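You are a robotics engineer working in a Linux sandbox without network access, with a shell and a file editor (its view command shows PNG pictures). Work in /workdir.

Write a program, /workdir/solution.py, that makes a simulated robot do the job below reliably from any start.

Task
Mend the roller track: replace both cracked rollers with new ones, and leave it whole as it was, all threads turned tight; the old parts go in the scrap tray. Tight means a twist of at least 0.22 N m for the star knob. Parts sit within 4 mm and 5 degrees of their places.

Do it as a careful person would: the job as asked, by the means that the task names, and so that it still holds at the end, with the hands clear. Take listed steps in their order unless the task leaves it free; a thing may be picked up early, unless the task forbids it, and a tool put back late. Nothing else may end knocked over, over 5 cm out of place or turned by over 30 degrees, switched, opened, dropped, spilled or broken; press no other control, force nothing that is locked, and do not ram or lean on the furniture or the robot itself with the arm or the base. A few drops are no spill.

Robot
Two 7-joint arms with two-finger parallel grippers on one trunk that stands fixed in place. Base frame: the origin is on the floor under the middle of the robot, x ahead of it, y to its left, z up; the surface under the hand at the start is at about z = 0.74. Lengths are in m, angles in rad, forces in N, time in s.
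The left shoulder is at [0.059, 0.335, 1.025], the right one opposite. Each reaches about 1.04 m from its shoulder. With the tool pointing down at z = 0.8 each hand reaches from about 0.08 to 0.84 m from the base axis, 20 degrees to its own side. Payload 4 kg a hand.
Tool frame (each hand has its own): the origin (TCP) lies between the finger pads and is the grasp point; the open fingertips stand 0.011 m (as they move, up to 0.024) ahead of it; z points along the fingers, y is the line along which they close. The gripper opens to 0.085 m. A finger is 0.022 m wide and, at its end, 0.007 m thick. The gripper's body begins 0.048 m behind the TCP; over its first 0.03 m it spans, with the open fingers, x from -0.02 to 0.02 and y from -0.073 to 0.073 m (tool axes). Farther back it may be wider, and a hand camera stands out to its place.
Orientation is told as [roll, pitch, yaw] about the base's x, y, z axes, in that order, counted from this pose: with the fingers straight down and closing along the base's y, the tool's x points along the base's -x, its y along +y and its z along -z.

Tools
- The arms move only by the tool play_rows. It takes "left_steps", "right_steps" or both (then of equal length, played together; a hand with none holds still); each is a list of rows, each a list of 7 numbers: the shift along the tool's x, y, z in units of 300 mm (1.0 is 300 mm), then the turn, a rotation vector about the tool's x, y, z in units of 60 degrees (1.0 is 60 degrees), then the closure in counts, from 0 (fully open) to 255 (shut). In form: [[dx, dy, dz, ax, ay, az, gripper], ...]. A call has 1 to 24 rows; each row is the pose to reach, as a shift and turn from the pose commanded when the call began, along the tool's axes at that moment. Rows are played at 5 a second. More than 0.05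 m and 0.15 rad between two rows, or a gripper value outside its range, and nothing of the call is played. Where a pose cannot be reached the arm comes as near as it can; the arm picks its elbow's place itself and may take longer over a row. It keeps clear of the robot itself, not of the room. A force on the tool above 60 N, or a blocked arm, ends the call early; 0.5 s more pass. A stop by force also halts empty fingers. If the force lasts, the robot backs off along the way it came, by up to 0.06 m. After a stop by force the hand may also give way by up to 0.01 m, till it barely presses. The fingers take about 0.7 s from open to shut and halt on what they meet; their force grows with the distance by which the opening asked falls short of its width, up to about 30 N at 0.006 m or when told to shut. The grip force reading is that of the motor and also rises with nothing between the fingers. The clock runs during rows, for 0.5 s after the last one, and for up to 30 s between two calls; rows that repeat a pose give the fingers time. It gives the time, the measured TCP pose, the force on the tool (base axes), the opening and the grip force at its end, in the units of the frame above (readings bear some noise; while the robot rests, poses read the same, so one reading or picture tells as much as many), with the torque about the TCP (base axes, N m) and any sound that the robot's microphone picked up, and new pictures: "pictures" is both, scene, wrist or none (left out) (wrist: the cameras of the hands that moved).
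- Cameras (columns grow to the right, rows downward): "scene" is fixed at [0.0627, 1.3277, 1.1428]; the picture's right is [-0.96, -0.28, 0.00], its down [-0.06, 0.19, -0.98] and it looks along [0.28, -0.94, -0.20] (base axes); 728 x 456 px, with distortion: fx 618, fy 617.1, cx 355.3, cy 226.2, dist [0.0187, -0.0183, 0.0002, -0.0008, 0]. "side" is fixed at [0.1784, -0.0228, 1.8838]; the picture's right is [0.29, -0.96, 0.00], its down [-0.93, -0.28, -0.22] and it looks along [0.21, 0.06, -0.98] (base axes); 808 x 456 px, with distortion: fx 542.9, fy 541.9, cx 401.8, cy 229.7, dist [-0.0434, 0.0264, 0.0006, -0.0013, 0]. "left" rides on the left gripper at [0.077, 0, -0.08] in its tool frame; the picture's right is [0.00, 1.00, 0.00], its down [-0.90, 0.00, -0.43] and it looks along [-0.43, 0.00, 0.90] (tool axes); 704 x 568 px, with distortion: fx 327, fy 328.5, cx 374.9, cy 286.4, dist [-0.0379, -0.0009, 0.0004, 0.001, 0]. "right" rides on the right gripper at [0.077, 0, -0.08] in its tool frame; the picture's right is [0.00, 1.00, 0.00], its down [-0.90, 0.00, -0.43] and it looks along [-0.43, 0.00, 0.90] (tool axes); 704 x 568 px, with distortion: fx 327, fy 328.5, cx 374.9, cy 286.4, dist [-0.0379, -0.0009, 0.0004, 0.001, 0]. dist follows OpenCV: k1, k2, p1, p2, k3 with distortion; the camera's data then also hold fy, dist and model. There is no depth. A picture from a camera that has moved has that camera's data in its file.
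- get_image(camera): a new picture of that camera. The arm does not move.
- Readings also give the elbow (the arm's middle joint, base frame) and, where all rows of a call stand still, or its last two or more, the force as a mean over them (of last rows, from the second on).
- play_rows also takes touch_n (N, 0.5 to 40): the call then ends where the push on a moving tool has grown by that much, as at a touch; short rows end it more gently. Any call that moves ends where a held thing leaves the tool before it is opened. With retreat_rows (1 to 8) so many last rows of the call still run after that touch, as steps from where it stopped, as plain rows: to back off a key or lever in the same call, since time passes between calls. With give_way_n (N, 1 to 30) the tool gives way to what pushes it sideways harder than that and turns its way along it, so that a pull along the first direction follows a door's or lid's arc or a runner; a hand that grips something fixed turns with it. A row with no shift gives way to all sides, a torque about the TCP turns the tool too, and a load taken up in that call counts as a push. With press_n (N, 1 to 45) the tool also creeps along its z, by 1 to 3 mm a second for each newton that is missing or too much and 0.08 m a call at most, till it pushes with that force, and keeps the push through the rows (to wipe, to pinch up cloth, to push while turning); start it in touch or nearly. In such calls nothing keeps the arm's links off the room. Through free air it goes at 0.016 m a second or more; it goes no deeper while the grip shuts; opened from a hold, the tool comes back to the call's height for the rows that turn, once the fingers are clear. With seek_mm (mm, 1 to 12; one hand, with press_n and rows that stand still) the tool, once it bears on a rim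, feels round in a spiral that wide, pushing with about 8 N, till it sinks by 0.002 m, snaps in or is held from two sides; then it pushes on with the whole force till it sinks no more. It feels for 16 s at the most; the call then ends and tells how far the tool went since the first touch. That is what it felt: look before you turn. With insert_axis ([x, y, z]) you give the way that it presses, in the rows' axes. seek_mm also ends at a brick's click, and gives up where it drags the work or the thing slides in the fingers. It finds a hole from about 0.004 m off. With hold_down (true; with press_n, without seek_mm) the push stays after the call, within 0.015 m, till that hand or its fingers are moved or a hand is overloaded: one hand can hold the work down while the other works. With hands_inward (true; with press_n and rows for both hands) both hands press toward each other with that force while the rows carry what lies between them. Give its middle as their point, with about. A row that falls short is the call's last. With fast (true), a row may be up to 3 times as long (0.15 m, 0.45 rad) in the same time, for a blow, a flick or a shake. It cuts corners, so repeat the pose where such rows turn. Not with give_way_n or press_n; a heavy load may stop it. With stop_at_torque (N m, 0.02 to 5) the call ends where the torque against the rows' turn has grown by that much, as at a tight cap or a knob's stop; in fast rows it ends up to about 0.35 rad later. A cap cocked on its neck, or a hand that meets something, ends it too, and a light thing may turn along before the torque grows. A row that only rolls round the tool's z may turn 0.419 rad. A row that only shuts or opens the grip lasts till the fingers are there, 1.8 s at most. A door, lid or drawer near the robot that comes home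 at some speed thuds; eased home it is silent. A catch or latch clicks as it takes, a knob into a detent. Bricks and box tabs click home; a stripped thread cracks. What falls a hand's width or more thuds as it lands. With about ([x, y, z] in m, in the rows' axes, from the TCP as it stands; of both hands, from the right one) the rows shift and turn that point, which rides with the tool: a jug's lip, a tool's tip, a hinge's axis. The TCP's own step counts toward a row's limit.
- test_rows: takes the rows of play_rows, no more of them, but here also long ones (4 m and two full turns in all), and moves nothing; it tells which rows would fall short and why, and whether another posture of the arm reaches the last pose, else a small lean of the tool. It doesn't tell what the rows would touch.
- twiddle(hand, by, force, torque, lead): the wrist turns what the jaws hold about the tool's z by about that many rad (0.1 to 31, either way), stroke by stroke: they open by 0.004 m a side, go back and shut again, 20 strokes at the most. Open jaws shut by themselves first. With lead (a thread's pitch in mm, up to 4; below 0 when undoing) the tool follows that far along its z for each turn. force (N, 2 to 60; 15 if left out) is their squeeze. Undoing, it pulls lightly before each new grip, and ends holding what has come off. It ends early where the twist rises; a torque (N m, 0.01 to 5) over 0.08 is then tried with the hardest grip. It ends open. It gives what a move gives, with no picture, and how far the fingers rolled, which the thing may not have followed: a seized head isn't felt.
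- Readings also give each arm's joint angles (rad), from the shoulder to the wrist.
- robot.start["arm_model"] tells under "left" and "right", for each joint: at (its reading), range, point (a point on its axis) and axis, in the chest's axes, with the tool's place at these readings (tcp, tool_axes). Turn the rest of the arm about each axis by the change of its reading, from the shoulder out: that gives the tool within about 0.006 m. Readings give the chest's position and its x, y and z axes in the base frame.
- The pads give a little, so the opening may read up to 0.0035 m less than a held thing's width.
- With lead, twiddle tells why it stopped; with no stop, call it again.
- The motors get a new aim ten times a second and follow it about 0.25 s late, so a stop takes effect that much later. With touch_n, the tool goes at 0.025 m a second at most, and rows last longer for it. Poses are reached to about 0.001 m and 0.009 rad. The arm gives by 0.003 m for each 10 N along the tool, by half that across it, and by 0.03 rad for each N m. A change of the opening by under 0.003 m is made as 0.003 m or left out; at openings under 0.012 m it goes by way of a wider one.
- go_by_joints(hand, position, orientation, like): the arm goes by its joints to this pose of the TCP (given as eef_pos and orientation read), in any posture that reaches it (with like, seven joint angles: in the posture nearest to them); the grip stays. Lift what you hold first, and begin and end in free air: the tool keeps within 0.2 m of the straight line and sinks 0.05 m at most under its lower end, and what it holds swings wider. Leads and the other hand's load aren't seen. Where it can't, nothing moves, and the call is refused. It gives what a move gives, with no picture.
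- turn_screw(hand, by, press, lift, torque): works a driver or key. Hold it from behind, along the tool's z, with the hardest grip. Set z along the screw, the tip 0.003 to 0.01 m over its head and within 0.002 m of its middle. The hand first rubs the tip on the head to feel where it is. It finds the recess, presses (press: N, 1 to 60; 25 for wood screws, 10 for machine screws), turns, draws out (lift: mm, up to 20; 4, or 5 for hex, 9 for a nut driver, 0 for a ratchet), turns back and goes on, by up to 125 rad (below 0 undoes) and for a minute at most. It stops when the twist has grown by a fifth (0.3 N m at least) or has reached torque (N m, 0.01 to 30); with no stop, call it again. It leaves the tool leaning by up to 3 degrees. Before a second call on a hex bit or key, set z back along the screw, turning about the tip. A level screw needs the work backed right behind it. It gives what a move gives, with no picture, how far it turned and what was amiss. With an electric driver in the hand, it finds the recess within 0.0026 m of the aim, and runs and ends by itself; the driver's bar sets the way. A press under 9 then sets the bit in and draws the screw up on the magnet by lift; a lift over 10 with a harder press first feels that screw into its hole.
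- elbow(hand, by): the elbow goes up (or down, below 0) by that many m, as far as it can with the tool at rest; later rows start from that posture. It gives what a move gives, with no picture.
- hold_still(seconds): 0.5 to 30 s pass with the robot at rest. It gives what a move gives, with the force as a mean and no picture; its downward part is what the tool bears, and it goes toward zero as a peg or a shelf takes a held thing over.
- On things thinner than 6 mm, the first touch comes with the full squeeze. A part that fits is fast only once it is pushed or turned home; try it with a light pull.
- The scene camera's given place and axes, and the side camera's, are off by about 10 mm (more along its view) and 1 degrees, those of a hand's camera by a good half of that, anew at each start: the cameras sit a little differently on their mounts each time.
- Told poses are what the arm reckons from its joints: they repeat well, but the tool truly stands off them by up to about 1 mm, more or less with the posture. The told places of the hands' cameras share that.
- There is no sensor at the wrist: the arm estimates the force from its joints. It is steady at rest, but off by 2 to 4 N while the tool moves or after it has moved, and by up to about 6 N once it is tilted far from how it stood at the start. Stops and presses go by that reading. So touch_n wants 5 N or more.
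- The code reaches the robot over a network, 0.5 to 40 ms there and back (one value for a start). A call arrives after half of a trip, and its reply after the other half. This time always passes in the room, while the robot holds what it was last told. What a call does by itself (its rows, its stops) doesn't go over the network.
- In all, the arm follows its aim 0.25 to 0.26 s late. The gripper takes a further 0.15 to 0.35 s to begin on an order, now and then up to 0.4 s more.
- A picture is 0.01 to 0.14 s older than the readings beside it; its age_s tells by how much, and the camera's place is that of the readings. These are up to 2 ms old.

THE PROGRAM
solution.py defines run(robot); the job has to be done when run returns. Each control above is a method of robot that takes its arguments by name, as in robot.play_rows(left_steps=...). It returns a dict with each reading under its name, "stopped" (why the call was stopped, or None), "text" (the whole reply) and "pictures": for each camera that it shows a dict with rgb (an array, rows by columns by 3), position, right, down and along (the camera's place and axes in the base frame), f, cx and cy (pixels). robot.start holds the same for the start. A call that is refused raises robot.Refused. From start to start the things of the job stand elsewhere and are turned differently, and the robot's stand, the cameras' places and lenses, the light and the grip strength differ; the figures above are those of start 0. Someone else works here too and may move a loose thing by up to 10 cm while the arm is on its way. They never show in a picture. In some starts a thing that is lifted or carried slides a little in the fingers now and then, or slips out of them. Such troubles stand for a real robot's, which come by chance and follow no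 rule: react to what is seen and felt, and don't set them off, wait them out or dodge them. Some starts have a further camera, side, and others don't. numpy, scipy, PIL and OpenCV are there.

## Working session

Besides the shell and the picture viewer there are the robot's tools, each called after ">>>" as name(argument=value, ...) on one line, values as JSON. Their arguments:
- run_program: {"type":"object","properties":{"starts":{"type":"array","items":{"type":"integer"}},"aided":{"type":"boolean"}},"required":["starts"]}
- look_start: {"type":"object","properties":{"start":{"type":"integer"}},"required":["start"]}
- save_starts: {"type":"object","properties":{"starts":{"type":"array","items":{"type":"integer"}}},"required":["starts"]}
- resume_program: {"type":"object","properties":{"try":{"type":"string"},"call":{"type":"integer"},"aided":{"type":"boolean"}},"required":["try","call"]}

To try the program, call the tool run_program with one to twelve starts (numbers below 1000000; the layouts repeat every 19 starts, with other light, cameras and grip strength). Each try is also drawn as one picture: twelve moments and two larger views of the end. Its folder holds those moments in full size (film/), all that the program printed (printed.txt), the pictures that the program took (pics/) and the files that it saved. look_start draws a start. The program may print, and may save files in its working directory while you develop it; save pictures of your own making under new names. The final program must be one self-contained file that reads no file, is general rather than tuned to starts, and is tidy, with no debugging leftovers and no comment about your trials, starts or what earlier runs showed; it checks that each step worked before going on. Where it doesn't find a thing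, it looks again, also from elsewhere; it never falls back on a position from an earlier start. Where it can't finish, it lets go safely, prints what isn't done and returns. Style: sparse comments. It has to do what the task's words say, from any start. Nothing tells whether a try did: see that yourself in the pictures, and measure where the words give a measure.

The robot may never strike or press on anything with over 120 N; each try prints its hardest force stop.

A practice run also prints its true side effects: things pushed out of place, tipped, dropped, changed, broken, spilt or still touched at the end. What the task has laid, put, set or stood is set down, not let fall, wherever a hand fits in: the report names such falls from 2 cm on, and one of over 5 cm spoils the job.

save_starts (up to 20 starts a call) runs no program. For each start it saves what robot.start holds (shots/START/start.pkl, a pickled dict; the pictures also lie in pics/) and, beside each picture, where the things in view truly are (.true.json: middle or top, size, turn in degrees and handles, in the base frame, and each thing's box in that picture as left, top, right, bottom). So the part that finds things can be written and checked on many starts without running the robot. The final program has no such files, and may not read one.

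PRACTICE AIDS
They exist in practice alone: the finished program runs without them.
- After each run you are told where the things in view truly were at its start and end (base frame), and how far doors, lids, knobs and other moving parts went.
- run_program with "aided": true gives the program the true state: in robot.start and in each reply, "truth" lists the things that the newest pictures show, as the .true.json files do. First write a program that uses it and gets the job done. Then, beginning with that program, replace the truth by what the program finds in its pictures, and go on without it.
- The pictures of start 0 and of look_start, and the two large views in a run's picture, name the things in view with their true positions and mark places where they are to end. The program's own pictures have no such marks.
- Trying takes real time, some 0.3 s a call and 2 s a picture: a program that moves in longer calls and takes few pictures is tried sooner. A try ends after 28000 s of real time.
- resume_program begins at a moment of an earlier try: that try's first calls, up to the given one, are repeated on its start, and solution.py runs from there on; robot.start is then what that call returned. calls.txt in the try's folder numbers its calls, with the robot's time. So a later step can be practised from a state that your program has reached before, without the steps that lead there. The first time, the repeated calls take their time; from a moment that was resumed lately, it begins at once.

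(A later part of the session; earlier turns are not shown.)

```bash
cd /workdir && cat src/10_base.py src/30_arm.py src/40_things.py
```

```text
"""Mends the roller track: knobs and rails off, cracked rollers out, new ones in, rails and knobs back on."""
import collections
import contextlib
import functools
import itertools

import cv2
import numpy as np
from scipy.ndimage import maximum_filter1d
from scipy.spatial.transform import Rotation

X, Y, Z = np.eye(3)
DEG = np.pi / 180
TABLE = 0.74


def first(items):
    return items[0]


def rot(vector):
    return Rotation.from_rotvec(vector).as_matrix()


def rotvec(R):
    return Rotation.from_matrix(R).as_rotvec()


def norm(v):
    return np.linalg.norm(v, axis=-1)


def unit(v):
    return v / (norm(v)[..., None] + 1e-12)


def wrap(angle, period=2 * np.pi):
    return (angle + period / 2) % period - period / 2


def heading(v):
    return np.arctan2(v[1], v[0])


def tip(a, b):
    """The rotation vector of the shortest turn from direction a to direction b."""
    axis = np.cross(a, b)
    return unit(axis) * np.arctan2(norm(axis), a @ b)


class Pose:
    def __init__(self, p=np.zeros(3), R=np.eye(3)):
        self.p, self.R = np.array(p, float), R

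    def __call__(self, points):
        return points @ self.R.T + self.p

    def __matmul__(self, other):
        return Pose(self(other.p), self.R @ other.R)

    def __add__(self, shift):
        return Pose(self.p + shift, self.R)

    @property
    def inv(self):
        return Pose(-self.p @ self.R, self.R.T)

    def nudged(self, twist):
        return self @ Pose(twist[:3], rot(twist[3:]))


def level(p, yaw=0.0):
    return Pose(p, rot(yaw * Z))


def tilt(pose):
    return np.arccos(np.clip(pose.R[2, 2], -1, 1))


# ---------------------------------------------------------------- the arms

DOWN = np.diag([-1.0, 1.0, -1.0])
UPPER_ARM, FOREARM, HAND = 0.421, 0.314, 0.31
NEAREST, FARTHEST = 0.3, 0.703
OPEN, SHUT = 0.085, 0.0
# Cuts through a finger: distance from its tip, half its width, its thickness.
FINGER = (0, 0.011, 0.007), (0.012, 0.011, 0.011), (0.025, 0.011, 0.016), (0.036, 0.014, 0.026), (0.047, 0.016, 0.034)
USUAL = np.array([0, 0.3, 0, 1.5, 0, 1.4, 0])


def downward(p, yaw, lean=0 * Z):
    return Pose(p, rot(lean) @ rot(yaw * Z) @ DOWN)


def yaw_and_lean(pose):
    lean = tip(-Z, pose.R[:, 2])
    return heading((rot(-lean) @ pose.R @ DOWN)[:, 0]), lean


def backed(pose, distance):
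    return pose + -distance * pose.R[:, 2]


def finger_points(opening):
    end, inner = fingertip(opening), opening / 2
    return [(x, side * y, end - back) for back, half, thick in FINGER
            for x in (-half, 0, half) for y in (inner, inner + thick) for side in (-1, 1)]


def hand_points(opening):
    """Points on the fingers, the gripper's body, the wrist and the camera, in the tool frame."""
    points = finger_points(opening)
    for z, half, wide in ((-0.046, 0.022, min(opening / 2 + 0.046, 0.076)), (-0.07, 0.03, 0.076)):
        points += [(x, y, z) for x in (-half, half) for y in np.linspace(-wide, wide, 7)]
    wrist = [circle(0.055, z * Z, 8) for z in (-0.11, -0.19, -0.27, -0.35)]
    return np.vstack([points, *wrist, box((0.026, 0.026, 0.02), (0.08, 0, -0.088))])


class Arm:
    """One arm, with its poses told in the frame of the track."""

    def __init__(self, robot, side):
        self.robot, self.side, self.sign = robot, side, 1 if side == 'left' else -1
        self.eye, self.reply, self.opening = Eye(), robot.start, OPEN
        self.load, self.hold, self.resting = None, None, False
        self.set_frame(level(TABLE * Z))

    def set_frame(self, frame):
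        self.frame, self.shoulder = frame, frame.inv(np.array([0.06, 0.33 * self.sign, 1.025]))
        self.read(self.reply)
        home = np.array([self.shoulder[0] + 0.39, 0.45 * self.sign, 0.33])
        self.aim, self.home = self.tcp, downward(home, self.easy_yaw(home))

    def read(self, reply):
        def value(name):
            return np.array(reply[f'{self.side}_{name}'], float)

        self.reply, self.joints = reply, value('joint angles')
        self.flipped = self.joints[5] < 0 or abs(self.joints[4]) > 2.2
        self.wound = self.flipped or abs(self.joints[0]) > 1.9
        self.tcp = self.frame.inv @ Pose(value('eef_pos'), Rotation.from_euler('xyz', value('orientation')).as_matrix() @ DOWN)
        self.elbow, self.width, self.twist = self.frame.inv(value('elbow')), float(value('gripper_width')), value('moment')[2]

    def look(self):
        return View(self.robot.get_image(camera=self.side)['pictures'][self.side], self.tcp, self.width, self.eye)

    def top_elbow(self, p, R):
        span = p - HAND * R[..., 2] - self.shoulder
        reach, out = norm(span)[..., None], unit(span)
        along = (reach ** 2 + UPPER_ARM ** 2 - FOREARM ** 2) / (2 * reach)
        return self.shoulder + along * out + np.sqrt(np.maximum(UPPER_ARM ** 2 - along ** 2, 0)) * unit(Z - out[..., 2:] * out)

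    def posture(self, p, R, elbow=None):
        """The wrist's distance from the shoulder, its bend, its roll and its downward curl; by default with the elbow on top."""
        wrist = p - HAND * R[..., 2]
        forearm = unit(wrist - (self.top_elbow(p, R) if elbow is None else elbow))
        curl = (np.cross(unit(np.cross(Z, wrist - self.shoulder)), forearm) * R[..., 2]).sum(-1)
        x, y, z = np.einsum('...i,...ij->j...', forearm, R)
        return norm(wrist - self.shoulder), np.arccos(z), np.arctan2(y, x), curl

    def strain(self, p, R):
        """How awkward tool poses are for the arm; infinite where they are out of its reach."""
        reach, bend, roll, curl = self.posture(p, R)
        cost = ramp(reach, 0.66, FARTHEST) + ramp(reach, 0.35, NEAREST) + ramp(curl, 0.4, 0.1) + 0.5 * ramp(abs(roll), 1.2, 2.9)
        return np.where((reach > NEAREST) & (reach < FARTHEST) & (bend < 1.9) & (abs(roll) < 2.9) & (curl > 0.15), cost, np.inf)

    def easy_yaw(self, p):
        return heading(p - self.shoulder) + np.pi

    def within_reach(self, pose):
        span = pose.p - HAND * pose.R[:, 2] - self.shoulder
        reach = np.clip(norm(span), NEAREST, FARTHEST + 0.005)
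        return pose + (np.sqrt(max(reach ** 2 - span[2] ** 2, 0)) - norm(span[:2])) * unit(span * (1, 1, 0))

    def path(self, target):
        """A straight way to the target that turns the way round which keeps the wrist within its range."""
        start = self.tcp
        (yaw, lean), (end_yaw, end_lean) = yaw_and_lean(start), yaw_and_lean(target)
        spin, swing = wrap(end_yaw - yaw), wrap(self.easy_yaw(target.p) - self.easy_yaw(start.p))
        if max(abs(spin), abs(swing)) > 0.2:
            due = swing + self.posture(target.p, target.R)[2] - self.posture(start.p, start.R, self.elbow)[2]
            spin = due + wrap(spin - due)
        count = int(max(norm(target.p - start.p) / 0.03, (abs(spin) + norm(end_lean - lean)) / 0.13)) + 2
        return [downward(start.p + t * (target.p - start.p), yaw + t * spin, lean + t * (end_lean - lean)) for t in np.linspace(0, 1, count)]

    def play(self, poses, opening=None, **options):
        """Plays one row a pose; returns why the arm stopped early, if it did."""
        self.opening, self.resting = self.opening if opening is None else opening, False
        for i in range(0, len(poses), 24):
            steps = [self.aim.inv @ pose for pose in poses[i:i + 24]]
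            rows = np.array([[*step.p / 0.3, *rotvec(step.R) / (60 * DEG), 255 - 3000 * self.opening] for step in steps])
            self.read(self.robot.play_rows(**{self.side + '_steps': np.round(rows, 6).tolist()}, **options))
            stopped = self.reply['stopped'] or ('out of reach' if 'out of reach' in self.reply['text'] else None)
            self.aim = self.tcp if stopped or 'press_n' in options else poses[i:i + 24][-1]
            if stopped:
                return stopped
        return None

    def follow(self, poses, opening=None, step=0.04, turn=0.14, **options):
        rows = []
        for a, b in zip([self.aim] + poses, poses):
            twist = rotvec(a.R.T @ b.R)
            count = int(max(norm(b.p - a.p) / step, norm(twist) / turn)) + 1
            rows += [Pose(a.p + t * (b.p - a.p), a.R @ rot(t * twist)) for t in np.arange(1, count + 1) / count]
        return self.play(rows, opening, **options)

    def move(self, target, opening=None, step=0.02, **options):
        """A short straight move, measured from where the tool truly stands."""
        self.aim = self.tcp
        return self.follow([target, target], opening, step, **options)

    def settle(self, target):
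        for _ in range(4):
            if norm(target.p - self.tcp.p) > 0.0003 or norm(rotvec(target.R @ self.tcp.R.T)) > 0.003:
                self.move(target)

    def grip(self, opening):
        self.play([self.aim], opening)
        return self.width

    def raise_elbow(self):
        if self.top_elbow(self.tcp.p, self.tcp.R)[2] - self.elbow[2] > 0.02:
            self.read(self.robot.elbow(hand=self.side, by=0.3))
            self.aim = self.tcp

    def tool_at(self, angles):
        """The tool's pose in the base frame at these joint angles."""
        model, pose = self.robot.start['arm_model'][self.side], Pose(self.reply['chest position'])
        for point, axis, change in zip(model['point'], model['axis'], angles - model['at']):
            pose = pose @ Pose(point, rot(change * np.array(axis))) @ Pose(np.negative(point))
        return pose @ Pose(model['tcp'], np.transpose(model['tool_axes']))

    def by_joints(self, pose, like):
        with contextlib.suppress(self.robot.Refused):
            orientation = Rotation.from_matrix(pose.R @ DOWN).as_euler('xyz')
            self.read(self.robot.go_by_joints(hand=self.side, position=pose.p.tolist(), orientation=orientation.tolist(), like=like.tolist()))
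        self.aim = self.tcp

    def unwind(self):
        """Goes up and home by the joints, into the usual posture; a flipped wrist is straightened on the way."""
        self.move(self.within_reach(self.tcp + max(self.home.p[2] - self.tcp.p[2], 0) * Z))
        if self.flipped:
            straight = np.r_[USUAL[:4], self.joints[4:] * (0.9, 0.1, 0.9)]
            for goal in (straight, np.r_[USUAL[:4], 0, 0.2, 0], USUAL):
                for angles in np.linspace(self.joints, goal, 4)[1:]:
                    self.by_joints(self.tool_at(angles), angles)
        for shift in (0 * X, 0.05 * Z, -0.04 * X, 0.05 * X + 0.03 * Z, 0.06 * self.sign * Y):
            self.by_joints(self.frame @ (self.home + shift), np.r_[-0.3, USUAL[1:]])
            if not self.wound:
                break


# ---------------------------------------------------------------- the things on the table, in the frame of the track

TABLE_TOP = np.array([(-0.215, -0.62), (0.485, 0.63)])
WALL_Y, FINGER_ROOM = -0.65, 0.01
Grasp = collections.namedtuple('Grasp', 'pose width cost firm')


def solid(centre, half, rounding=0.0, turn=0 * Z):
    return Pose(centre, rot(turn)), np.array(half), rounding


def gap(points, solids, most=0.03):
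    """The distance of points from the nearest of some rounded boxes."""
    least = np.full(points.shape[:-1], most)
    for pose, half, rounding in solids:
        extent = abs(pose.R) @ half + rounding + most
        near = (abs(points[..., 2] - pose.p[2]) < extent[2]) & (abs(points[..., 1] - pose.p[1]) < extent[1])
        q = abs(pose.inv(points[near])) - half
        least[near] = np.minimum(least[near], norm(np.maximum(q, 0)) + np.minimum(q.max(-1), 0) - rounding)
    return least


def over_table(points):
    return ((TABLE_TOP[0] < points[..., :2]) & (points[..., :2] < TABLE_TOP[1])).all(-1)


def grasp(point, bite, width, cost, firm, lean=0, spin=0, roll=0):
    """A hold in a part's frame: the fingertips pass the point by the bite, leaning about the line they close along."""
    R = rot(roll * DEG * X) @ rot(spin * DEG * Z) @ rot(lean * DEG * Y) @ DOWN
    return Grasp(Pose(point + (bite - fingertip(width)) * R[:, 2], R), width, cost, firm)


def both_ways(*values):
    return sorted({sign * value for value in values for sign in (-1, 1)})


def turns(*vectors):
    """Every product of one turn from each list of rotation vectors, given in degrees."""
    return [Pose(R=functools.reduce(np.matmul, [rot(v * DEG) for v in each])) for each in itertools.product(*vectors)]


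class Thing:
    shape, solids = None, ()

    def __init__(self, pose):
        self.pose, self.lost = pose, False

    def obstacles(self, pose=None):
        return [((pose or self.pose) @ at, half, rounding) for at, half, rounding in self.solids]

    def loose(self):
        return False


class Bench(Thing):
    """The track's fixed frame and the space of the leaflet behind it."""
    solids = [piece for x in (-0.1, 0.1) for piece in (
        solid((x, 0, 0.026), (0.01, 0.16, 0.026)), solid((x, 0, 0), (0.012, 0.182, 0.006)),
        solid((x, 0, 0.04), (0, 0, 0.047), 0.003), solid((0, 1.55 * x, 0), (0.1, 0.003, 0.025)))]
    solids += [solid((0.35, 0, 0.062), (0.11, 0.31, 0.17), turn=36 * DEG * Y), solid((0.35, 0, 0), (0.15, 0.33, 0.03))]


class Tray(Thing):
    shape, fair = TRAY, 0.5
    solids = [solid((0, 0, 0), (0.13, 0.065, 0.004))] + [piece for side in (-1, 1) for piece in (
        solid((0, side * 0.067, 0), (0.135, 0.003, 0.035)), solid((side * 0.132, 0, 0), (0.003, 0.07, 0.035)))]


class Cradle(Thing):
    shape, fair = CRADLE, 0.3
    solids = [solid((0, 0, 0), (0.106, 0.056, 0.005))] + [solid((x, 0, 0), (0.006, 0.06, 0.032)) for x in (-0.1, 0.1)]


class Part(Thing):
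    """A thing that gets carried. Subclasses give its body, its grasps, the turns that leave it alike and how it may lie."""
    fair, sure, leeway = 0.47, 0.72, (0.003, 0.003, 0.0025)

    def __init__(self, pose, name):
        super().__init__(pose)
        self.seat, self.name, self.views, self.laid, self.misses = pose, name, [], True, 0

    def alike(self, pose=None):
        return [(pose or self.pose) @ turn for turn in self.symmetries]

    def axis(self, pose):
        return pose(np.linspace(-self.length / 2, self.length / 2, 9)[:, None] * X)

    def lowest(self, pose):
        points = pose(self.body)
        return points[:, 2].min(initial=1, where=over_table(points))

    def grounded(self, pose):
        return pose + max(-self.lowest(pose), 0) * Z

    def on_seat(self):
        return any((abs(self.axis(pose) - self.axis(self.seat)) < self.leeway).all() for pose in self.alike())

    def loose(self):
        return not self.on_seat()

    def refit(self, views, pose):
        return self.shape.fit(views, pose, self.doubt)

    def best_fit(self, views, pose):
        return self.refit(views, pose)

    def oriented(self, pose):
        return pose


class Roller(Part):
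    shape, length, leeway = ROLLER, 0.2, (0.0016, 0.003, 0.0025)
    solids = [solid((0, 0, 0), (0.076, 0, 0), 0.0146), solid((0, 0, 0), (0.102, 0, 0), 0.004)]
    body = np.vstack([circle(0.0146 if abs(x) < 0.09 else 0.004, x * Z, 8) for x in np.r_[-0.106, np.linspace(-0.086, 0.086, 13), 0.106]])[:, (2, 0, 1)]
    symmetries = turns([0 * Z, 180 * Z], [a * X for a in (0, -15, 15, -30, 30)])
    postures, doubt = turns([a * Y for a in both_ways(0, 12)]), np.array([0.01, 0.01, 0.015, 0, 0.12, 0.08])
    grasps = [grasp(x * X, bite, 0.0292, abs(x) * 25 + (0.0095 - bite) * 150, abs(x) < 0.04, lean)
              for x in both_ways(0, 0.03, 0.06) for lean in both_ways(0, 15, 30) for bite in (0.0095, 0.005)]


class Rail(Part):
    shape, length = RAIL, 0.3
    solids = [solid((0, 0, 0), RAIL_HALF)]
    body = np.array(list(itertools.product(np.linspace(-0.16, 0.16, 21), (-0.0105, 0, 0.0105), (-0.013, 0.013))))
    symmetries = [Pose()]
    postures, doubt = turns([a * Y for a in both_ways(0, 12, 24)], [0 * X, 90 * X]), np.array([0.01, 0.01, 0.015, 0.3, 0.12, 0.05])
    grasps = [grasp(x * X, bite, 0.021, abs(x) * 40 + (0.009 - bite) * 150, abs(x) < 0.04, lean, spin)
              for x in both_ways(0, 0.03, 0.07, 0.11, 0.145) for lean in both_ways(0, 10, 20, 30, 35, 40)
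              for spin in (0, 180) for bite in (0.009, 0.003) if abs(x) < 0.04 or lean in (-20, 0, 20)]
    grasps += [grasp(x * X, 0.007, 0.026, abs(x) * 40, False, lean, spin, roll) for x in both_ways(0, 0.03, 0.07, 0.11, 0.145)
               for lean in both_ways(0, 20) for spin in (0, 180) for roll in (-90, 90)]

    def oriented(self, pose):
        """The rail looks alike all ways round: keeps its top up, or on the side that it toppled to, and its ends as they were."""
        top = Z + 0.3 * unit((pose.p - self.pose.p) * (1, 1, 0)) if self.lost else Z + self.pose.R[:, 2]
        ways = [pose @ turn for turn in turns([0 * Z, 180 * Z], [0 * X, 180 * X])]
        return max(ways, key=lambda way: way.R[:, 2] @ top + way.R[:, 0] @ self.pose.R[:, 0])


class Knob(Part):
    shape, length, fair = KNOB, 0.0, 0.55
    solids = [solid((0, 0, 0), (0.011, 0.011, 0.006), 0.0085)]
    body = np.vstack([drum(0.0205, 0.002, KNOB_HALF, count=6)[:, (1, 0, 2)], circle(0.0095, -KNOB_HALF * Z, 8), -KNOB_HALF * Z])
    symmetries = turns([a * Z for a in range(0, 360, 60)])
    postures = (turns([a * Z for a in (0, 20, 40)], [0 * X, 180 * X])
                + turns([a * Z for a in range(0, 360, 30)], [62 * X, 90 * X, 118 * X]))
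    doubt = np.array([0.005, 0.005, 0.008, 0.15, 0.15, 0.25])
    grasps = [grasp(0.0075 * Z, bite, width, (0.016 - bite) * 100 + spin / 60, spin == 0 and abs(lean) <= 30, lean, spin)
              for spin, width in ((0, 0.0352), (30, 0.04)) for lean in both_ways(0, 10, 20, 30, 45, 60, 75, 90, 105, 120, 135)
              for bite in (0.016, 0.011, 0.006)]
    grasps += [grasp((0.01 * np.cos(lean * DEG) - 0.011 * abs(np.sin(lean * DEG))) * Z, bite, 0.019, 4 - 300 * bite, False, lean, spin)
               for lean in both_ways(105, 115, 125, 135, 150, 180) for spin in (0, 30) for bite in (0.01, 0.006)]

    def __init__(self, pose, name):
        super().__init__(pose, name)
        self.tight, self.strokes = True, {}

    def on_stud(self):
        return (abs(self.pose.p - self.seat.p - 0.004 * Z) < (0.004, 0.004, 0.009)).all() and self.pose.R[2, 2] > 0.95

    def best_fit(self, views, pose):
        fits = [self.refit(views, pose @ spin) for spin in turns([a * Z for a in (0, 20, -20)])]
        return max(fits, key=lambda fit: self.shape.rating(views, fit))
```

```bash
cd /workdir && cat src/20_vision.py; cat tail.py; cat x_stress.py; cat notes.py
```

```text
# ---------------------------------------------------------------- shapes and pictures

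def box(half, centre=(0, 0, 0)):
    return np.array(list(itertools.product((-1, 1), repeat=3))) * half + centre


def circle(radius, centre, count=24):
    a = np.arange(count) * 2 * np.pi / count
    return np.c_[radius * np.cos(a), radius * np.sin(a), 0 * a] + centre


def drum(radius, low, high, x=0.0, y=0.0, count=24):
    return np.vstack([circle(radius, (x, y, low), count), circle(radius, (x, y, high), count)])


MOUNT = Pose([0.077, 0, -0.08], rot(-25.5 * DEG * Y) @ rot(90 * DEG * Z))


def fingertip(width):
    """How far the fingertips stand ahead of the TCP."""
    return np.interp(width, (0.0, 0.03, 0.05, 0.07, 0.085), (0.024, 0.0228, 0.021, 0.016, 0.011))


class View:
    """A picture of a hand camera with the pose it was taken from."""

    def __init__(self, picture, tcp, width, eye):
        self.rgb = picture['rgb'].astype(np.float32)
        self.focus, self.centre = np.array([picture['f'], picture['fy']]), np.array([picture['cx'], picture['cy']])
        self.dist, self.tcp, self.width, self.eye = picture['dist'], tcp, width, eye
        self.update()

    def update(self):
        self.camera = self.tcp @ self.eye.mount
        self.clear = np.zeros(self.rgb.shape[:2], np.uint8)
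        self.clear[4:-4, 4:-4] = 1
        inner, end = self.width / 2 - 0.001, fingertip(self.width)
        finger = box((0.012, 0.0065, 0.02), (0, inner + 0.0065, end - 0.019))
        link = np.vstack([box((0.013, 0.01, 0.001), (0, inner + 0.01, end - 0.034)), box((0.019, 0.028, 0.001), (0, 0.047, -0.052))])
        for part in (finger, link, finger * (1, -1, 1), link * (1, -1, 1)):
            cv2.fillConvexPoly(self.clear, cv2.convexHull(self.project(self.tcp(part)).astype(np.int32)), 0)
        self.clear[510:] = 0

    def project(self, points, camera=None):
        c = (camera or self.camera).inv(points)
        x, y = (np.clip(c[..., i] / np.maximum(c[..., 2], 1e-3), -1.8, 1.8) for i in (0, 1))
        k1, k2, p1, p2, k3 = self.dist
        r2 = np.minimum(x * x + y * y, 3)
        g = 1 + r2 * (k1 + r2 * (k2 + r2 * k3))
        bent = x * g + 2 * p1 * x * y + p2 * (r2 + 2 * x * x), y * g + p1 * (r2 + 2 * y * y) + 2 * p2 * x * y
        return np.stack(bent, -1) * self.focus + self.centre

    def sample(self, uv, image=None):
        uv = uv.astype(np.float32).reshape(len(uv), -1, 2)
        return cv2.remap(self.rgb if image is None else image, uv, None, cv2.INTER_LINEAR)

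    def sees(self, uv):
        return self.sample(uv, self.clear).reshape(uv.shape[:-1]) > 0

    def cover(self, things):
        """The pixels that shapes at their poses cover."""
        mask = np.zeros_like(self.clear)
        for shape, pose in things:
            for piece in shape.pieces:
                cv2.fillConvexPoly(mask, cv2.convexHull(self.project(pose(piece)).round().astype(np.int32)), 1)
        return mask > 0


class Eye:
    """What is known of one hand camera: its mount and the colour that a roller has in it."""

    def __init__(self):
        self.mount, self.cream = MOUNT, np.full(3, 200.0)


def ramp(value, zero, one):
    return np.clip((value - zero) / (one - zero), 0, 1)


def likeness(colour, rgb, eye):
    """How much each pixel looks like the colour, from 0 to 1."""
    r, g, b = np.moveaxis(np.log((rgb + 6) / (eye.cream + 6)), -1, 0)
    light, yellow, red = (r + g + b) / 3, (r + g) / 2 - b, r - g
    if colour == 'blue':
        return ramp(yellow, -0.2, -0.45) * ramp(light, -2.3, -1.9)
    if colour == 'red':
        return ramp(red, 0.35, 0.65) * ramp(red - yellow, 0, 0.2)
    if colour == 'khaki':
        return ramp(yellow, 0.05, 0.09) * ramp(red, 0.25, 0.15) * ramp(light, -1.6, -1.2)
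    if colour == 'black':
        return ramp(light, -0.5, -1.5) * ramp(abs(yellow + 0.06), 0.4, 0.2)
    tint = np.maximum(red - 0.04, 0)
    cream = ramp(yellow, -0.05, -0.015) * ramp(yellow - 1.2 * tint, 0.12, 0.08) * ramp(light + tint, -1.4, -0.8) * ramp(red, 0.7, 0.5)
    return cream + (0.5 - cream) * ramp(np.median(rgb, -1), 244, 253)


class Shape:
    """A union of convex pieces of one colour, with round holes (centre, radius) in faces across its z."""

    def __init__(self, colour, pieces, holes=()):
        self.colour, self.pieces, self.holes = colour, pieces, holes
        self.contrast = 0.2 if colour == 'black' else 0.07

    def outline(self, view, pose):
        """Points of the silhouette in the shape's frame, and its direction at each."""
        in_tool, eye = view.tcp.inv @ pose, view.eye.mount.p

        def flat(points):
            rays = in_tool(points) - eye
            return rays[:, :2] / np.maximum(rays[:, 2:], 0.01)

        rings = [piece[cv2.convexHull(np.float32(flat(piece)), returnPoints=False)[:, 0]] for piece in self.pieces]
        lines = []
        for ring in rings:
            sides = np.roll(ring, -1, 0) - ring
            ends = np.r_[0, np.cumsum(norm(sides))]
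            at = np.linspace(0, ends[-1], int(np.clip(ends[-1] / 0.002, 40, 200)), endpoint=False) + 1e-4
            k = np.searchsorted(ends, at) - 1
            points = ring[k] + unit(sides[k]) * (at - ends[k])[:, None]
            keep = np.ones(len(points), bool)
            for other in (flat(r) for r in rings if r is not ring):
                edge, to = np.roll(other, -1, 0) - other, flat(points)[:, None] - other
                keep &= (edge[:, 0] * to[..., 1] - edge[:, 1] * to[..., 0]).min(1) < -1e-6
            lines.append((points[keep], unit(sides[k])[keep]))
        for centre, radius in self.holes:
            facing = unit(in_tool.inv(eye) - centre)[2] * np.sign(centre[2])
            if facing > 0.5:
                rim = circle(radius, 0, 16)
                lines.append((rim + centre, unit(np.cross(rim, Z)) * -np.sign(centre[2])))
        return tuple(np.vstack(part) for part in zip(*lines))

    def edges(self, view, pose, reach):
        """For each visible silhouette point the nearby edge: point, pixel, normal, whether there is one, its step."""
        points, along = self.outline(view, pose)
        uv = view.project(pose(points))
        along = unit(view.project(pose(points + 1e-4 * along)) - uv)
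        out = np.c_[along[:, 1], -along[:, 0]]
        seen = view.sees(uv - 3 * out) & view.sees(uv + 3 * out)
        points, uv, along, out = points[seen], uv[seen], along[seen], out[seen]
        if not len(points):
            return points, uv, out, seen[seen], points[:, 0]
        s = np.arange(-reach - 4, reach + 4.1, 0.5)
        line = uv[:, None] + s[:, None] * out[:, None]
        rgb = np.mean([view.sample(line + k * along[:, None]) for k in (-2, -1, 0, 1, 2)], 0)
        like = likeness(self.colour, (rgb[:, :-4] + rgb[:, 2:-2] + rgb[:, 4:]) / 3, view.eye)
        step = norm(rgb[:, 10:-6] - rgb[:, 6:-10]) / (norm(rgb[:, 8:-8]) + 60)
        strength = np.sqrt(step) * like[:, :-12] * (1.3 - like[:, 12:]) * view.sees(line)[:, 8:-8]
        rows = np.arange(len(points))
        k = np.argmax(strength * np.exp(-0.5 * (s[8:-8] / (reach + 1)) ** 2), 1)
        window = rgb[rows[:, None], k[:, None] + np.arange(3, 14)]
        slope = np.maximum(np.diff((window * (window[:, -1:] - window[:, :1])).sum(2), axis=1), 0) ** 2
        offset = s[k + 8] + slope @ np.arange(-2.25, 2.3, 0.5) / (slope.sum(1) + 1e-9)
        found = (strength[rows, k] > 0.04) & (step[rows, k] > self.contrast / 3)
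        return points, uv + offset[:, None] * out, out, found, step[rows, k]

    def match(self, view, pose):
        """The share of the visible silhouette that lies on clear edges."""
        points, uv, out, found, step = self.edges(view, pose, 4)
        near = ramp(abs(((view.project(pose(points)) - uv) * out).sum(1)), 2.5, 1.2)
        return (found * near * ramp(step, 0, self.contrast)).sum() / (len(points) + 5)

    def fit(self, views, pose, doubt, axes=None, reaches=(16, 8, 4, 3)):
        """The pose at which the silhouette lies best on the edges; doubt bounds the shift and turn along the axes."""
        axes, x = pose.R if axes is None else axes, np.zeros(6)

        def moved(x):
            return Pose(pose.p + axes @ (x * doubt)[:3], rot(axes @ (x * doubt)[3:]) @ pose.R)

        def misfit(x):
            at = moved(x)
            return np.concatenate([((view.project(at(p[ok])) - uv[ok]) * out[ok]).sum(1) for view, p, uv, out, ok in edges])

        for reach in reaches:
            edges = [(view, *self.edges(view, moved(x), reach)[:4]) for view in views]
            x = solve(misfit, x, reach / 5)
        return moved(x)

    def search(self, views, centre, radius, known=(), count=3):
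        """Level poses near the centre and at its height where the footprint has the colour and its border hasn't."""
        size = norm(np.vstack(self.pieces)[:, :2]).max()
        cell = 0.002 if size < 0.05 else 0.004
        half, cells = int(size / cell) + 5, int((radius + size) / cell)
        steps = np.arange(-cells, cells + 1) * cell
        grid = np.dstack([*np.meshgrid(steps, steps), np.zeros((len(steps),) * 2)]) + centre
        top = from_above(views, self.colour, grid + np.vstack(self.pieces)[:, 2].mean() * Z, known)
        best, yaws = np.full(top.shape, -9.0), np.zeros(top.shape)
        for yaw in np.arange(-90, 90, 180 if size < 0.05 else 3) * DEG:
            inside = np.zeros((2 * half + 1,) * 2, np.uint8)
            for piece in self.pieces:
                cv2.fillConvexPoly(inside, cv2.convexHull(np.int32(16 * (level(0 * Z, yaw)(piece)[:, :2] / cell + half))), 1, shift=4)
            border = cv2.dilate(inside, np.ones((7, 7))) - inside
            score = cv2.filter2D(top, -1, inside / inside.sum() - 0.7 * border / border.sum(), borderType=cv2.BORDER_CONSTANT)
            best, yaws = np.maximum(best, score), np.where(score > best, yaw, yaws)
        best[norm(grid - centre) > radius] = -9
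        found = []
        for _ in range(count):
            k = np.unravel_index(best.argmax(), best.shape)
            if best[k] > 0.25:
                found.append(level(grid[k], yaws[k]))
                best[norm(found[-1].inv(grid) / (max(size / 2, 0.025), 0.025, 1)) < 1] = -9
        return found

    def fill(self, view, pose):
        """How much of the shape has its colour."""
        pixels = view.rgb[view.cover([(self, pose)]) & (view.clear > 0)]
        return likeness(self.colour, pixels, view.eye).sum() / (len(pixels) + 50)

    def rating(self, views, pose):
        """How well all the views bear out that the shape is at the pose, from 0 to 1."""
        marks = [self.match(view, pose) * min(1, self.fill(view, pose) / (0.3 if self.colour == 'black' else 0.5)) for view in views]
        return (np.mean(marks) + min(marks)) / 2


class Cylinder(Shape):
    """A cylinder along x whose end faces have caps of another colour."""

    def __init__(self, colour, radius, half, cap):
        super().__init__(colour, [drum(radius, -half, half)[:, (2, 0, 1)]])
        self.radius, self.half, self.cap = radius, half, cap

    def outline(self, view, pose):
        eye = pose.inv(view.camera.p)
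        spread = np.arccos(min(self.radius / norm(eye[1:]), 0.9))
        side, end = np.linspace(-0.97, 0.97, 80), np.linspace(-0.9, 0.9, 20)
        x, a = np.r_[side, end * 0 + 1, -side, end * 0 - 1], np.r_[side * 0 - 1, end, side * 0 + 1, -end]
        onward = np.where(abs(x) == 1, x, 0)
        along, a = np.where(abs(a) == 1, -a, 0), heading(eye[1:]) + spread * a
        radius = np.where(onward * eye[0] > self.half, self.cap, self.radius)
        return np.c_[self.half * x, radius * np.cos(a), radius * np.sin(a)], np.c_[along, -onward * np.sin(a), onward * np.cos(a)]


def from_above(views, colour, grid, known):
    """How much the points of a grid look like the colour, from -1 to 1; 0 where they are hidden."""
    total, count = 0, 0
    for view in views:
        uv = view.project(grid)
        seen = view.sample(uv, view.clear * ~view.cover(known)) > 0
        total, count = total + seen * (2 * likeness(colour, view.sample(uv), view.eye) - 1), count + seen
    return np.float32(total / np.maximum(count, 1))


def solve(misfit, x, scale):
    """Robust least squares on pixel gaps, linear about x, with a unit prior on x."""
    gaps, steps = misfit(x), np.eye(len(x))
    slopes = np.array([misfit(x + 1e-3 * step) - gaps for step in steps]).T / 1e-3
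    change = np.zeros(len(x))
    for width in np.geomspace(5 * scale, scale, 12):
        weighted = slopes.T / (width ** 2 + (gaps + slopes @ change) ** 2)
        change = -np.linalg.solve(weighted @ slopes + 4 * steps, weighted @ gaps + 4 * x)
    return x + change


def star_bar(turn, peak=0.0207, valley=0.0162, low=0.002, high=0.0135):
    a = np.array([-30, -12, -6, 0, 6, 12, 30]) * DEG
    radius = (peak + valley) / 2 + (peak - valley) / 2 * np.cos(6 * a)
    lobe = np.c_[radius * np.cos(a + turn), radius * np.sin(a + turn), 0 * a]
    return np.vstack([sign * lobe + z * Z for sign in (-1, 1) for z in (low, high)])


def tray_wall(half, z, corner=0.012):
    return np.vstack([circle(corner, c, 12) for c in box((half[0] - corner, half[1] - corner, 0), z * Z)[::2]])


ROLLER_RADIUS, RAIL_HALF, KNOB_HALF = 0.015, np.array([0.16, 0.0105, 0.013]), 0.0145
RAIL_HOLES = [(np.array([x, 0, z]), 0.0046) for x in (-0.104, 0, 0.104) for z in (-0.012, 0.012)]
RAIL_SEATS = [level((x, 0, 0.065), 90 * DEG) for x in (-0.1, 0.1)]
KNOB_SEATS = [level((x, 0, 0.0925)) for x in (-0.1, 0.1)]
ROLLER_SEATS = [level((0, (k - 2.5) * 0.052, 0.042)) for k in range(6)]
ROLLER = Cylinder('cream', ROLLER_RADIUS, 0.0875, 0.0122)
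RAIL = Shape('blue', [box(RAIL_HALF)], RAIL_HOLES)
BOTH_RAILS = Shape('blue', [seat(box(RAIL_HALF)) for seat in RAIL_SEATS])
KNOB = Shape('black', [star_bar(turn * DEG) for turn in (30, 90, 150)] + [drum(0.0095, -KNOB_HALF, 0.003)], [(-KNOB_HALF * Z, 0.004)])
TRAY = Shape('red', [np.vstack([tray_wall((0.135, 0.07), 0.035), tray_wall((0.13, 0.065), 0)])])
CRADLE = Shape('khaki', [box((0.106, 0.056, 0.0025), 0.0025 * Z)] + [box((0.006, 0.06, 0.016), (x, 0, 0.016)) for x in (-0.1, 0.1)])


def calibrate(views, track):
    """Fits the camera's mount and the track's pose together to the seated rails; returns the track's pose."""
    eye, x = views[0].eye, np.zeros(10)
    doubt = np.array([0.008, 0.008, 0.008, 0.02, 0.02, 0.02, 0.02, 0.02, 0.003, 0.03])

    def poses(x):
        x = x * doubt
        return MOUNT.nudged(x[:6]), track.nudged(np.r_[x[6:9], 0, 0, x[9]])

    def misfit(x):
        mount, at = poses(x)
        return np.concatenate([((view.project(at(p), view.tcp @ mount) - uv) * out).sum(1) for view, p, uv, out in edges])

    for reach in (24, 12, 6, 3, 3):
        edges = []
        for view, seat in itertools.product(views, RAIL_SEATS):
            p, uv, out, ok, _ = RAIL.edges(view, poses(x)[1] @ seat, reach)
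            ok &= (reach > 6) | (p[:, 2] > -0.0129)
            edges.append((view, seat(p[ok]), uv[ok], out[ok]))
        x = solve(misfit, x, reach / 5)
        eye.mount, at = poses(x)
        for view in views:
            view.update()
    tops = at(np.array([seat((x, 0, 0.013)) for seat in ROLLER_SEATS for x in np.linspace(-0.06, 0.06, 20)]))
    pixels = np.vstack([view.sample(uv)[view.sees(uv), 0] for view in views for uv in [view.project(tops)]])
    pixels = pixels[pixels.max(1) < 250] + 1
    if len(pixels):
        eye.cream = np.median(pixels / pixels.mean(1, keepdims=True), 0) * np.median(pixels)
    return at


def crack_score(views, pose):
    """How dark the darkest thin line along a roller's upper side is, against the surface beside it."""
    along, a = np.meshgrid(np.linspace(-0.06, 0.06, 61), np.linspace(-55, 55, 56) * DEG)
    normals = np.dstack([0 * a, np.sin(a), np.cos(a)])
    points = pose(ROLLER_RADIUS * normals + along[..., None] * X)
    scores = []
    for view in views:
        uv = view.project(points)
        seen = view.sees(uv) & ((unit(view.camera.p - points) * (normals @ pose.R.T)).sum(-1) > 0.5)
        grey = np.log(view.sample(uv).mean(-1) + 6)
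        dark = cv2.morphologyEx(grey, cv2.MORPH_BLACKHAT, np.ones((13, 1))) * seen
        if seen.mean() > 0.6:
            scores.append(np.median(dark.max(0)))
    return np.median(scores or [0])


# ---- development logging
import pickle, sys, time, traceback
LOG, STATE = [], dict(tag='', depth=0, t=0, truth=None, job=None)
def say(*a): print(f"{STATE['t']:5.0f}", '  ' * STATE['depth'], *a)
def true_of(part, arm):
    T = [t for t in STATE['truth'] or [] if part.name.split()[-1] in t['name'] and 'cradle' not in t['name']]
    if not T: return None
    c0 = STATE.get('c0')
    if c0 is None: return None
    t = min(T, key=lambda t: norm(np.array(t['centre']) - c0 - part.pose.p))
    return f"err {((part.pose.p - np.array(t['centre']) + c0) * 1000).round(1)} true yaw {t['yaw']} tilt {t['tilt']}"
def brief(v):
    if isinstance(v, Part): return f"<{v.name} {(v.pose.p * 1000).round().astype(int)} yaw {heading(v.pose.R[:, 0]) / DEG:.1f} tilt {np.arccos(np.clip(v.pose.R[2, 2], -1, 1)) / DEG:.1f}{' LOST' if v.lost else ''}>"
    if isinstance(v, Thing): return f"<{type(v).__name__} {(v.pose.p * 1000).round().astype(int)} yaw {heading(v.pose.R[:, 0]) / DEG:.1f}>"
    if isinstance(v, Arm): return v.side
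    if isinstance(v, Way): return f"{v.arm.side} w {v.grasp.width} off {(v.grasp.pose(fingertip(v.grasp.width) * Z) * 1000).round()} lean {norm(yaw_and_lean(v.start @ v.grasp.pose)[1]) / DEG:.0f}/{norm(yaw_and_lean(v.goal @ v.grasp.pose)[1]) / DEG:.0f} to {v.goal.p.round(2)} final {bool(v.final)}"
    if isinstance(v, Pose): return f"{(v.p * 1000).round().astype(int)}"
    if isinstance(v, float): return f"{v:.4f}"
    if isinstance(v, list) and v and isinstance(v[0], tuple): return str([(round(float(m), 2), (p.p * 1000).round().astype(int).tolist(), round(np.arccos(np.clip(p.R[2, 2], -1, 1)) / DEG)) for m, p in v[:4]])
    if isinstance(v, (list, type(brief))) or callable(v): return ''
    return str(v)
def traced(cls, name, enter=True, leave=True):
    inner = getattr(cls, name)
    def outer(self, *a, **k):
        if enter: say(name, *map(brief, a))
        old = STATE['tag']; STATE['tag'] = name + ' ' + ' '.join(x.name for x in a if isinstance(x, Part)) + ' '.join(x.load.name for x in a if isinstance(x, Arm) and x.load); STATE['depth'] += enter
        try:
            r = inner(self, *a, **k)
        except (Retry, Failed) as e:
            if not getattr(e, 'told', 0): say('!!!', name, type(e).__name__, e, 'picture', len(LOG)); e.told = 1
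            raise
        finally:
            STATE['depth'] -= enter; STATE['tag'] = old
        if name == 'locate': say('located', brief(a[0]), 'marks', [round(float(a[0].shape.rating([v], a[0].pose)), 2) for v in a[0].views], true_of(a[0], None), 'picture', len(LOG))
        elif name == 'locate_fixture': say('fixture', brief(a[0]), r)
        elif name == 'take': say('held', round(a[1].arm.width, 4), true_of(a[0], None))
        elif name == 'lower':
            a[0].load.pose = a[0].tcp @ a[0].hold; say('contact', round(r * 1000, 1), 'hold', (a[0].hold.p * 1000).round(1), 'off', ((a[0].load.pose.p - a[1].p) * 1000).round(1))
        elif leave: say(name, '->', brief(r))
        return r
    setattr(cls, name, outer)
for n in ('bring', 'carry', 'lay_aside', 'hand_over', 'drag'):
    if hasattr(Job, n): traced(Job, n, leave=False)
for n in ('locate', 'locate_fixture', 'candidates', 'calibrate', 'take', 'lower', 'feel_in', 'turn_tight'): traced(Job, n, enter=False)
traced(Arm, 'unwind', leave=False)
for n in ('unscrew', 'screw', 'seat', 'route', 'lift'): traced(Job, n, enter=False, leave=False)
_look, _play = Arm.look, Arm.play
def look(self):
    r = self.robot.get_image(camera=self.side)
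    STATE['truth'] = r.get('truth')
    pic = dict(r['pictures'][self.side]); pic['rgb'] = cv2.imencode('.png', pic['rgb'])[1]
    LOG.append(dict(side=self.side, tag=STATE['tag'], pic=pic, tcp=(self.tcp.p, self.tcp.R), w=self.width, truth=r.get('truth'), t=STATE['t'],
                    mount=(self.eye.mount.p, self.eye.mount.R), cream=self.eye.cream, hold=self.load and (self.hold.p, self.hold.R),
                    things=[(type(t).__name__, t.pose.p, t.pose.R, t.lost) for t in STATE['job'].things]))
    return View(r['pictures'][self.side], self.tcp, self.width, self.eye)
def play(self, poses, opening=None, **o):
    s = _play(self, poses, opening, **o)
    STATE['t'] = self.reply['time_s']; qlog(self, 'play')
    if s and not ('touch_n' in o and 'changed by' in s): say('stop', self.side, STATE['tag'], s[:90], 'at', self.tcp.p.round(3), 'w', self.width, 'post', np.round(self.posture(self.tcp.p, self.tcp.R, self.elbow), 2), 'q', np.round(self.reply[self.side + '_joint angles'], 2))
    return s
QF = open('q.txt', 'w', buffering=1)
def qlog(a, what): print(round(a.reply['time_s']), a.side, what, STATE['tag'], a.tcp.p.round(2), 'q', np.round(a.reply[a.side + '_joint angles'], 2), 'elbow', (a.elbow - a.shoulder).round(2), 'top', (a.top_elbow(a.tcp.p, a.tcp.R) - a.shoulder).round(2), file=QF)
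_raise = Arm.raise_elbow
def raise_elbow(self):
    t = self.reply['time_s']; _raise(self)
    if self.reply['time_s'] > t: qlog(self, 'ELBOW')
Arm.look, Arm.play, Arm.raise_elbow = look, play, raise_elbow
_init, _run = Job.__init__, run
def init(self, robot):
    _init(self, robot); STATE['job'] = self
Job.__init__ = init
def run(robot):
    out, sys.stdout = sys.stdout, open('log.txt', 'w', buffering=1)
    np.set_printoptions(suppress=True, linewidth=220, legacy='1.25')
    T = [t['centre'] for t in robot.start.get('truth', []) if t['name'] == 'guide rail']
    if T: STATE['c0'] = np.r_[np.mean(T, 0)[:2], TABLE]
    t0 = time.time()
    try:
        (globals().get('experiment') or _run)(robot)
        say('END', round(time.time() - t0), 's real')
        print(*[l for l in open('log.txt') if l.startswith('Stopped')], file=out, end='')
    except Exception as e:
        traceback.print_exc(file=sys.stdout); print('CRASH', repr(e), file=out)
    finally:
        pickle.dump((STATE.get('c0'), LOG), open('log.pkl', 'wb'))

# ---- development: drops on purpose, straight from the way the load is carried
CHANCE = dict(Knob=0.4, Rail=0.3, Roller=0.35)
_lower, _bring = Job.lower, Job.bring
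def bring(self, part, *a, **k):
    self.doom = self.rng.random() < CHANCE[type(part).__name__]
    return _bring(self, part, *a, **k)
def lower(self, arm, goal):
    if self.doom:
        self.doom, rng, part = False, self.rng, arm.load
        path = [arm.within_reach(p) for p in arm.path(goal @ arm.hold.inv)]
        rise = maximum_filter1d(self.rise(arm, path, 0.015, 0.045), 3)
        k = rng.integers(len(path)); pose = path[k] + rise[k] * Z
        self.travel(arm, pose)
        say('DROP', part.name, 'at', brief(arm.tcp @ arm.hold))
        arm.play([pose] * 3, 0.06); held = arm.tcp; arm.move(backed(pose, 0.05)); arm.grip(SHUT); arm.hold = arm.tcp.inv @ held @ arm.hold
        self.check_grip(arm)
    return _lower(self, arm, goal)
Job.lower, Job.bring = lower, bring
_init2 = Job.__init__
def init2(self, robot):
    _init2(self, robot); self.rng = np.random.default_rng(int(abs(robot.start['left_eef_pos'][0]) * 1e4 + robot.start['pictures']['left']['rgb'].sum())); self.doom = False
Job.__init__ = init2
import sys,glob,re
for d in sorted(glob.glob(f'/workdir/runs/{sys.argv[1]}_start*')):
    if len(sys.argv)>2 and d.split('start')[-1] not in sys.argv[2:]: continue
    L=open(d+'/log.txt').read().split('\n'); print('==',d.split('/')[-1], 'carries',sum(' carry ' in l for l in L), 'false stops', sum('turn_tight -> False' in l for l in L), L[-2][:60])
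    started=False; n=0
    for l in L:
        started|='bring' in l
        m=re.search(r'marks \[(.*?)\]',l); e=re.search(r'err \[(.*?)\]',l); c=re.search(r'contact (\S+)',l)
        show='DROP' in l or 'unwind' in l or '!!!' in l or ('stop ' in l and 'torque grew' not in l) or 'feel_in' in l or ('candidates' in l and started) or 'hand_over' in l or 'drag' in l or 'lay_aside' in l or 'Traceback' in l or 'Stopped' in l or ('fixture' in l and 'False' in l)
        show|=bool(m and min(map(float,m[1].split(',')))<0.62) or bool(e and max(abs(float(x)) for x in e[1].split())>2.6) or bool(c and abs(float(c[1]))>1.8)
        if show:
            n+=1
            if n<=int(__import__('os').environ.get('N',14)): print('  ',re.sub(r' +',' ',l)[:230])
```

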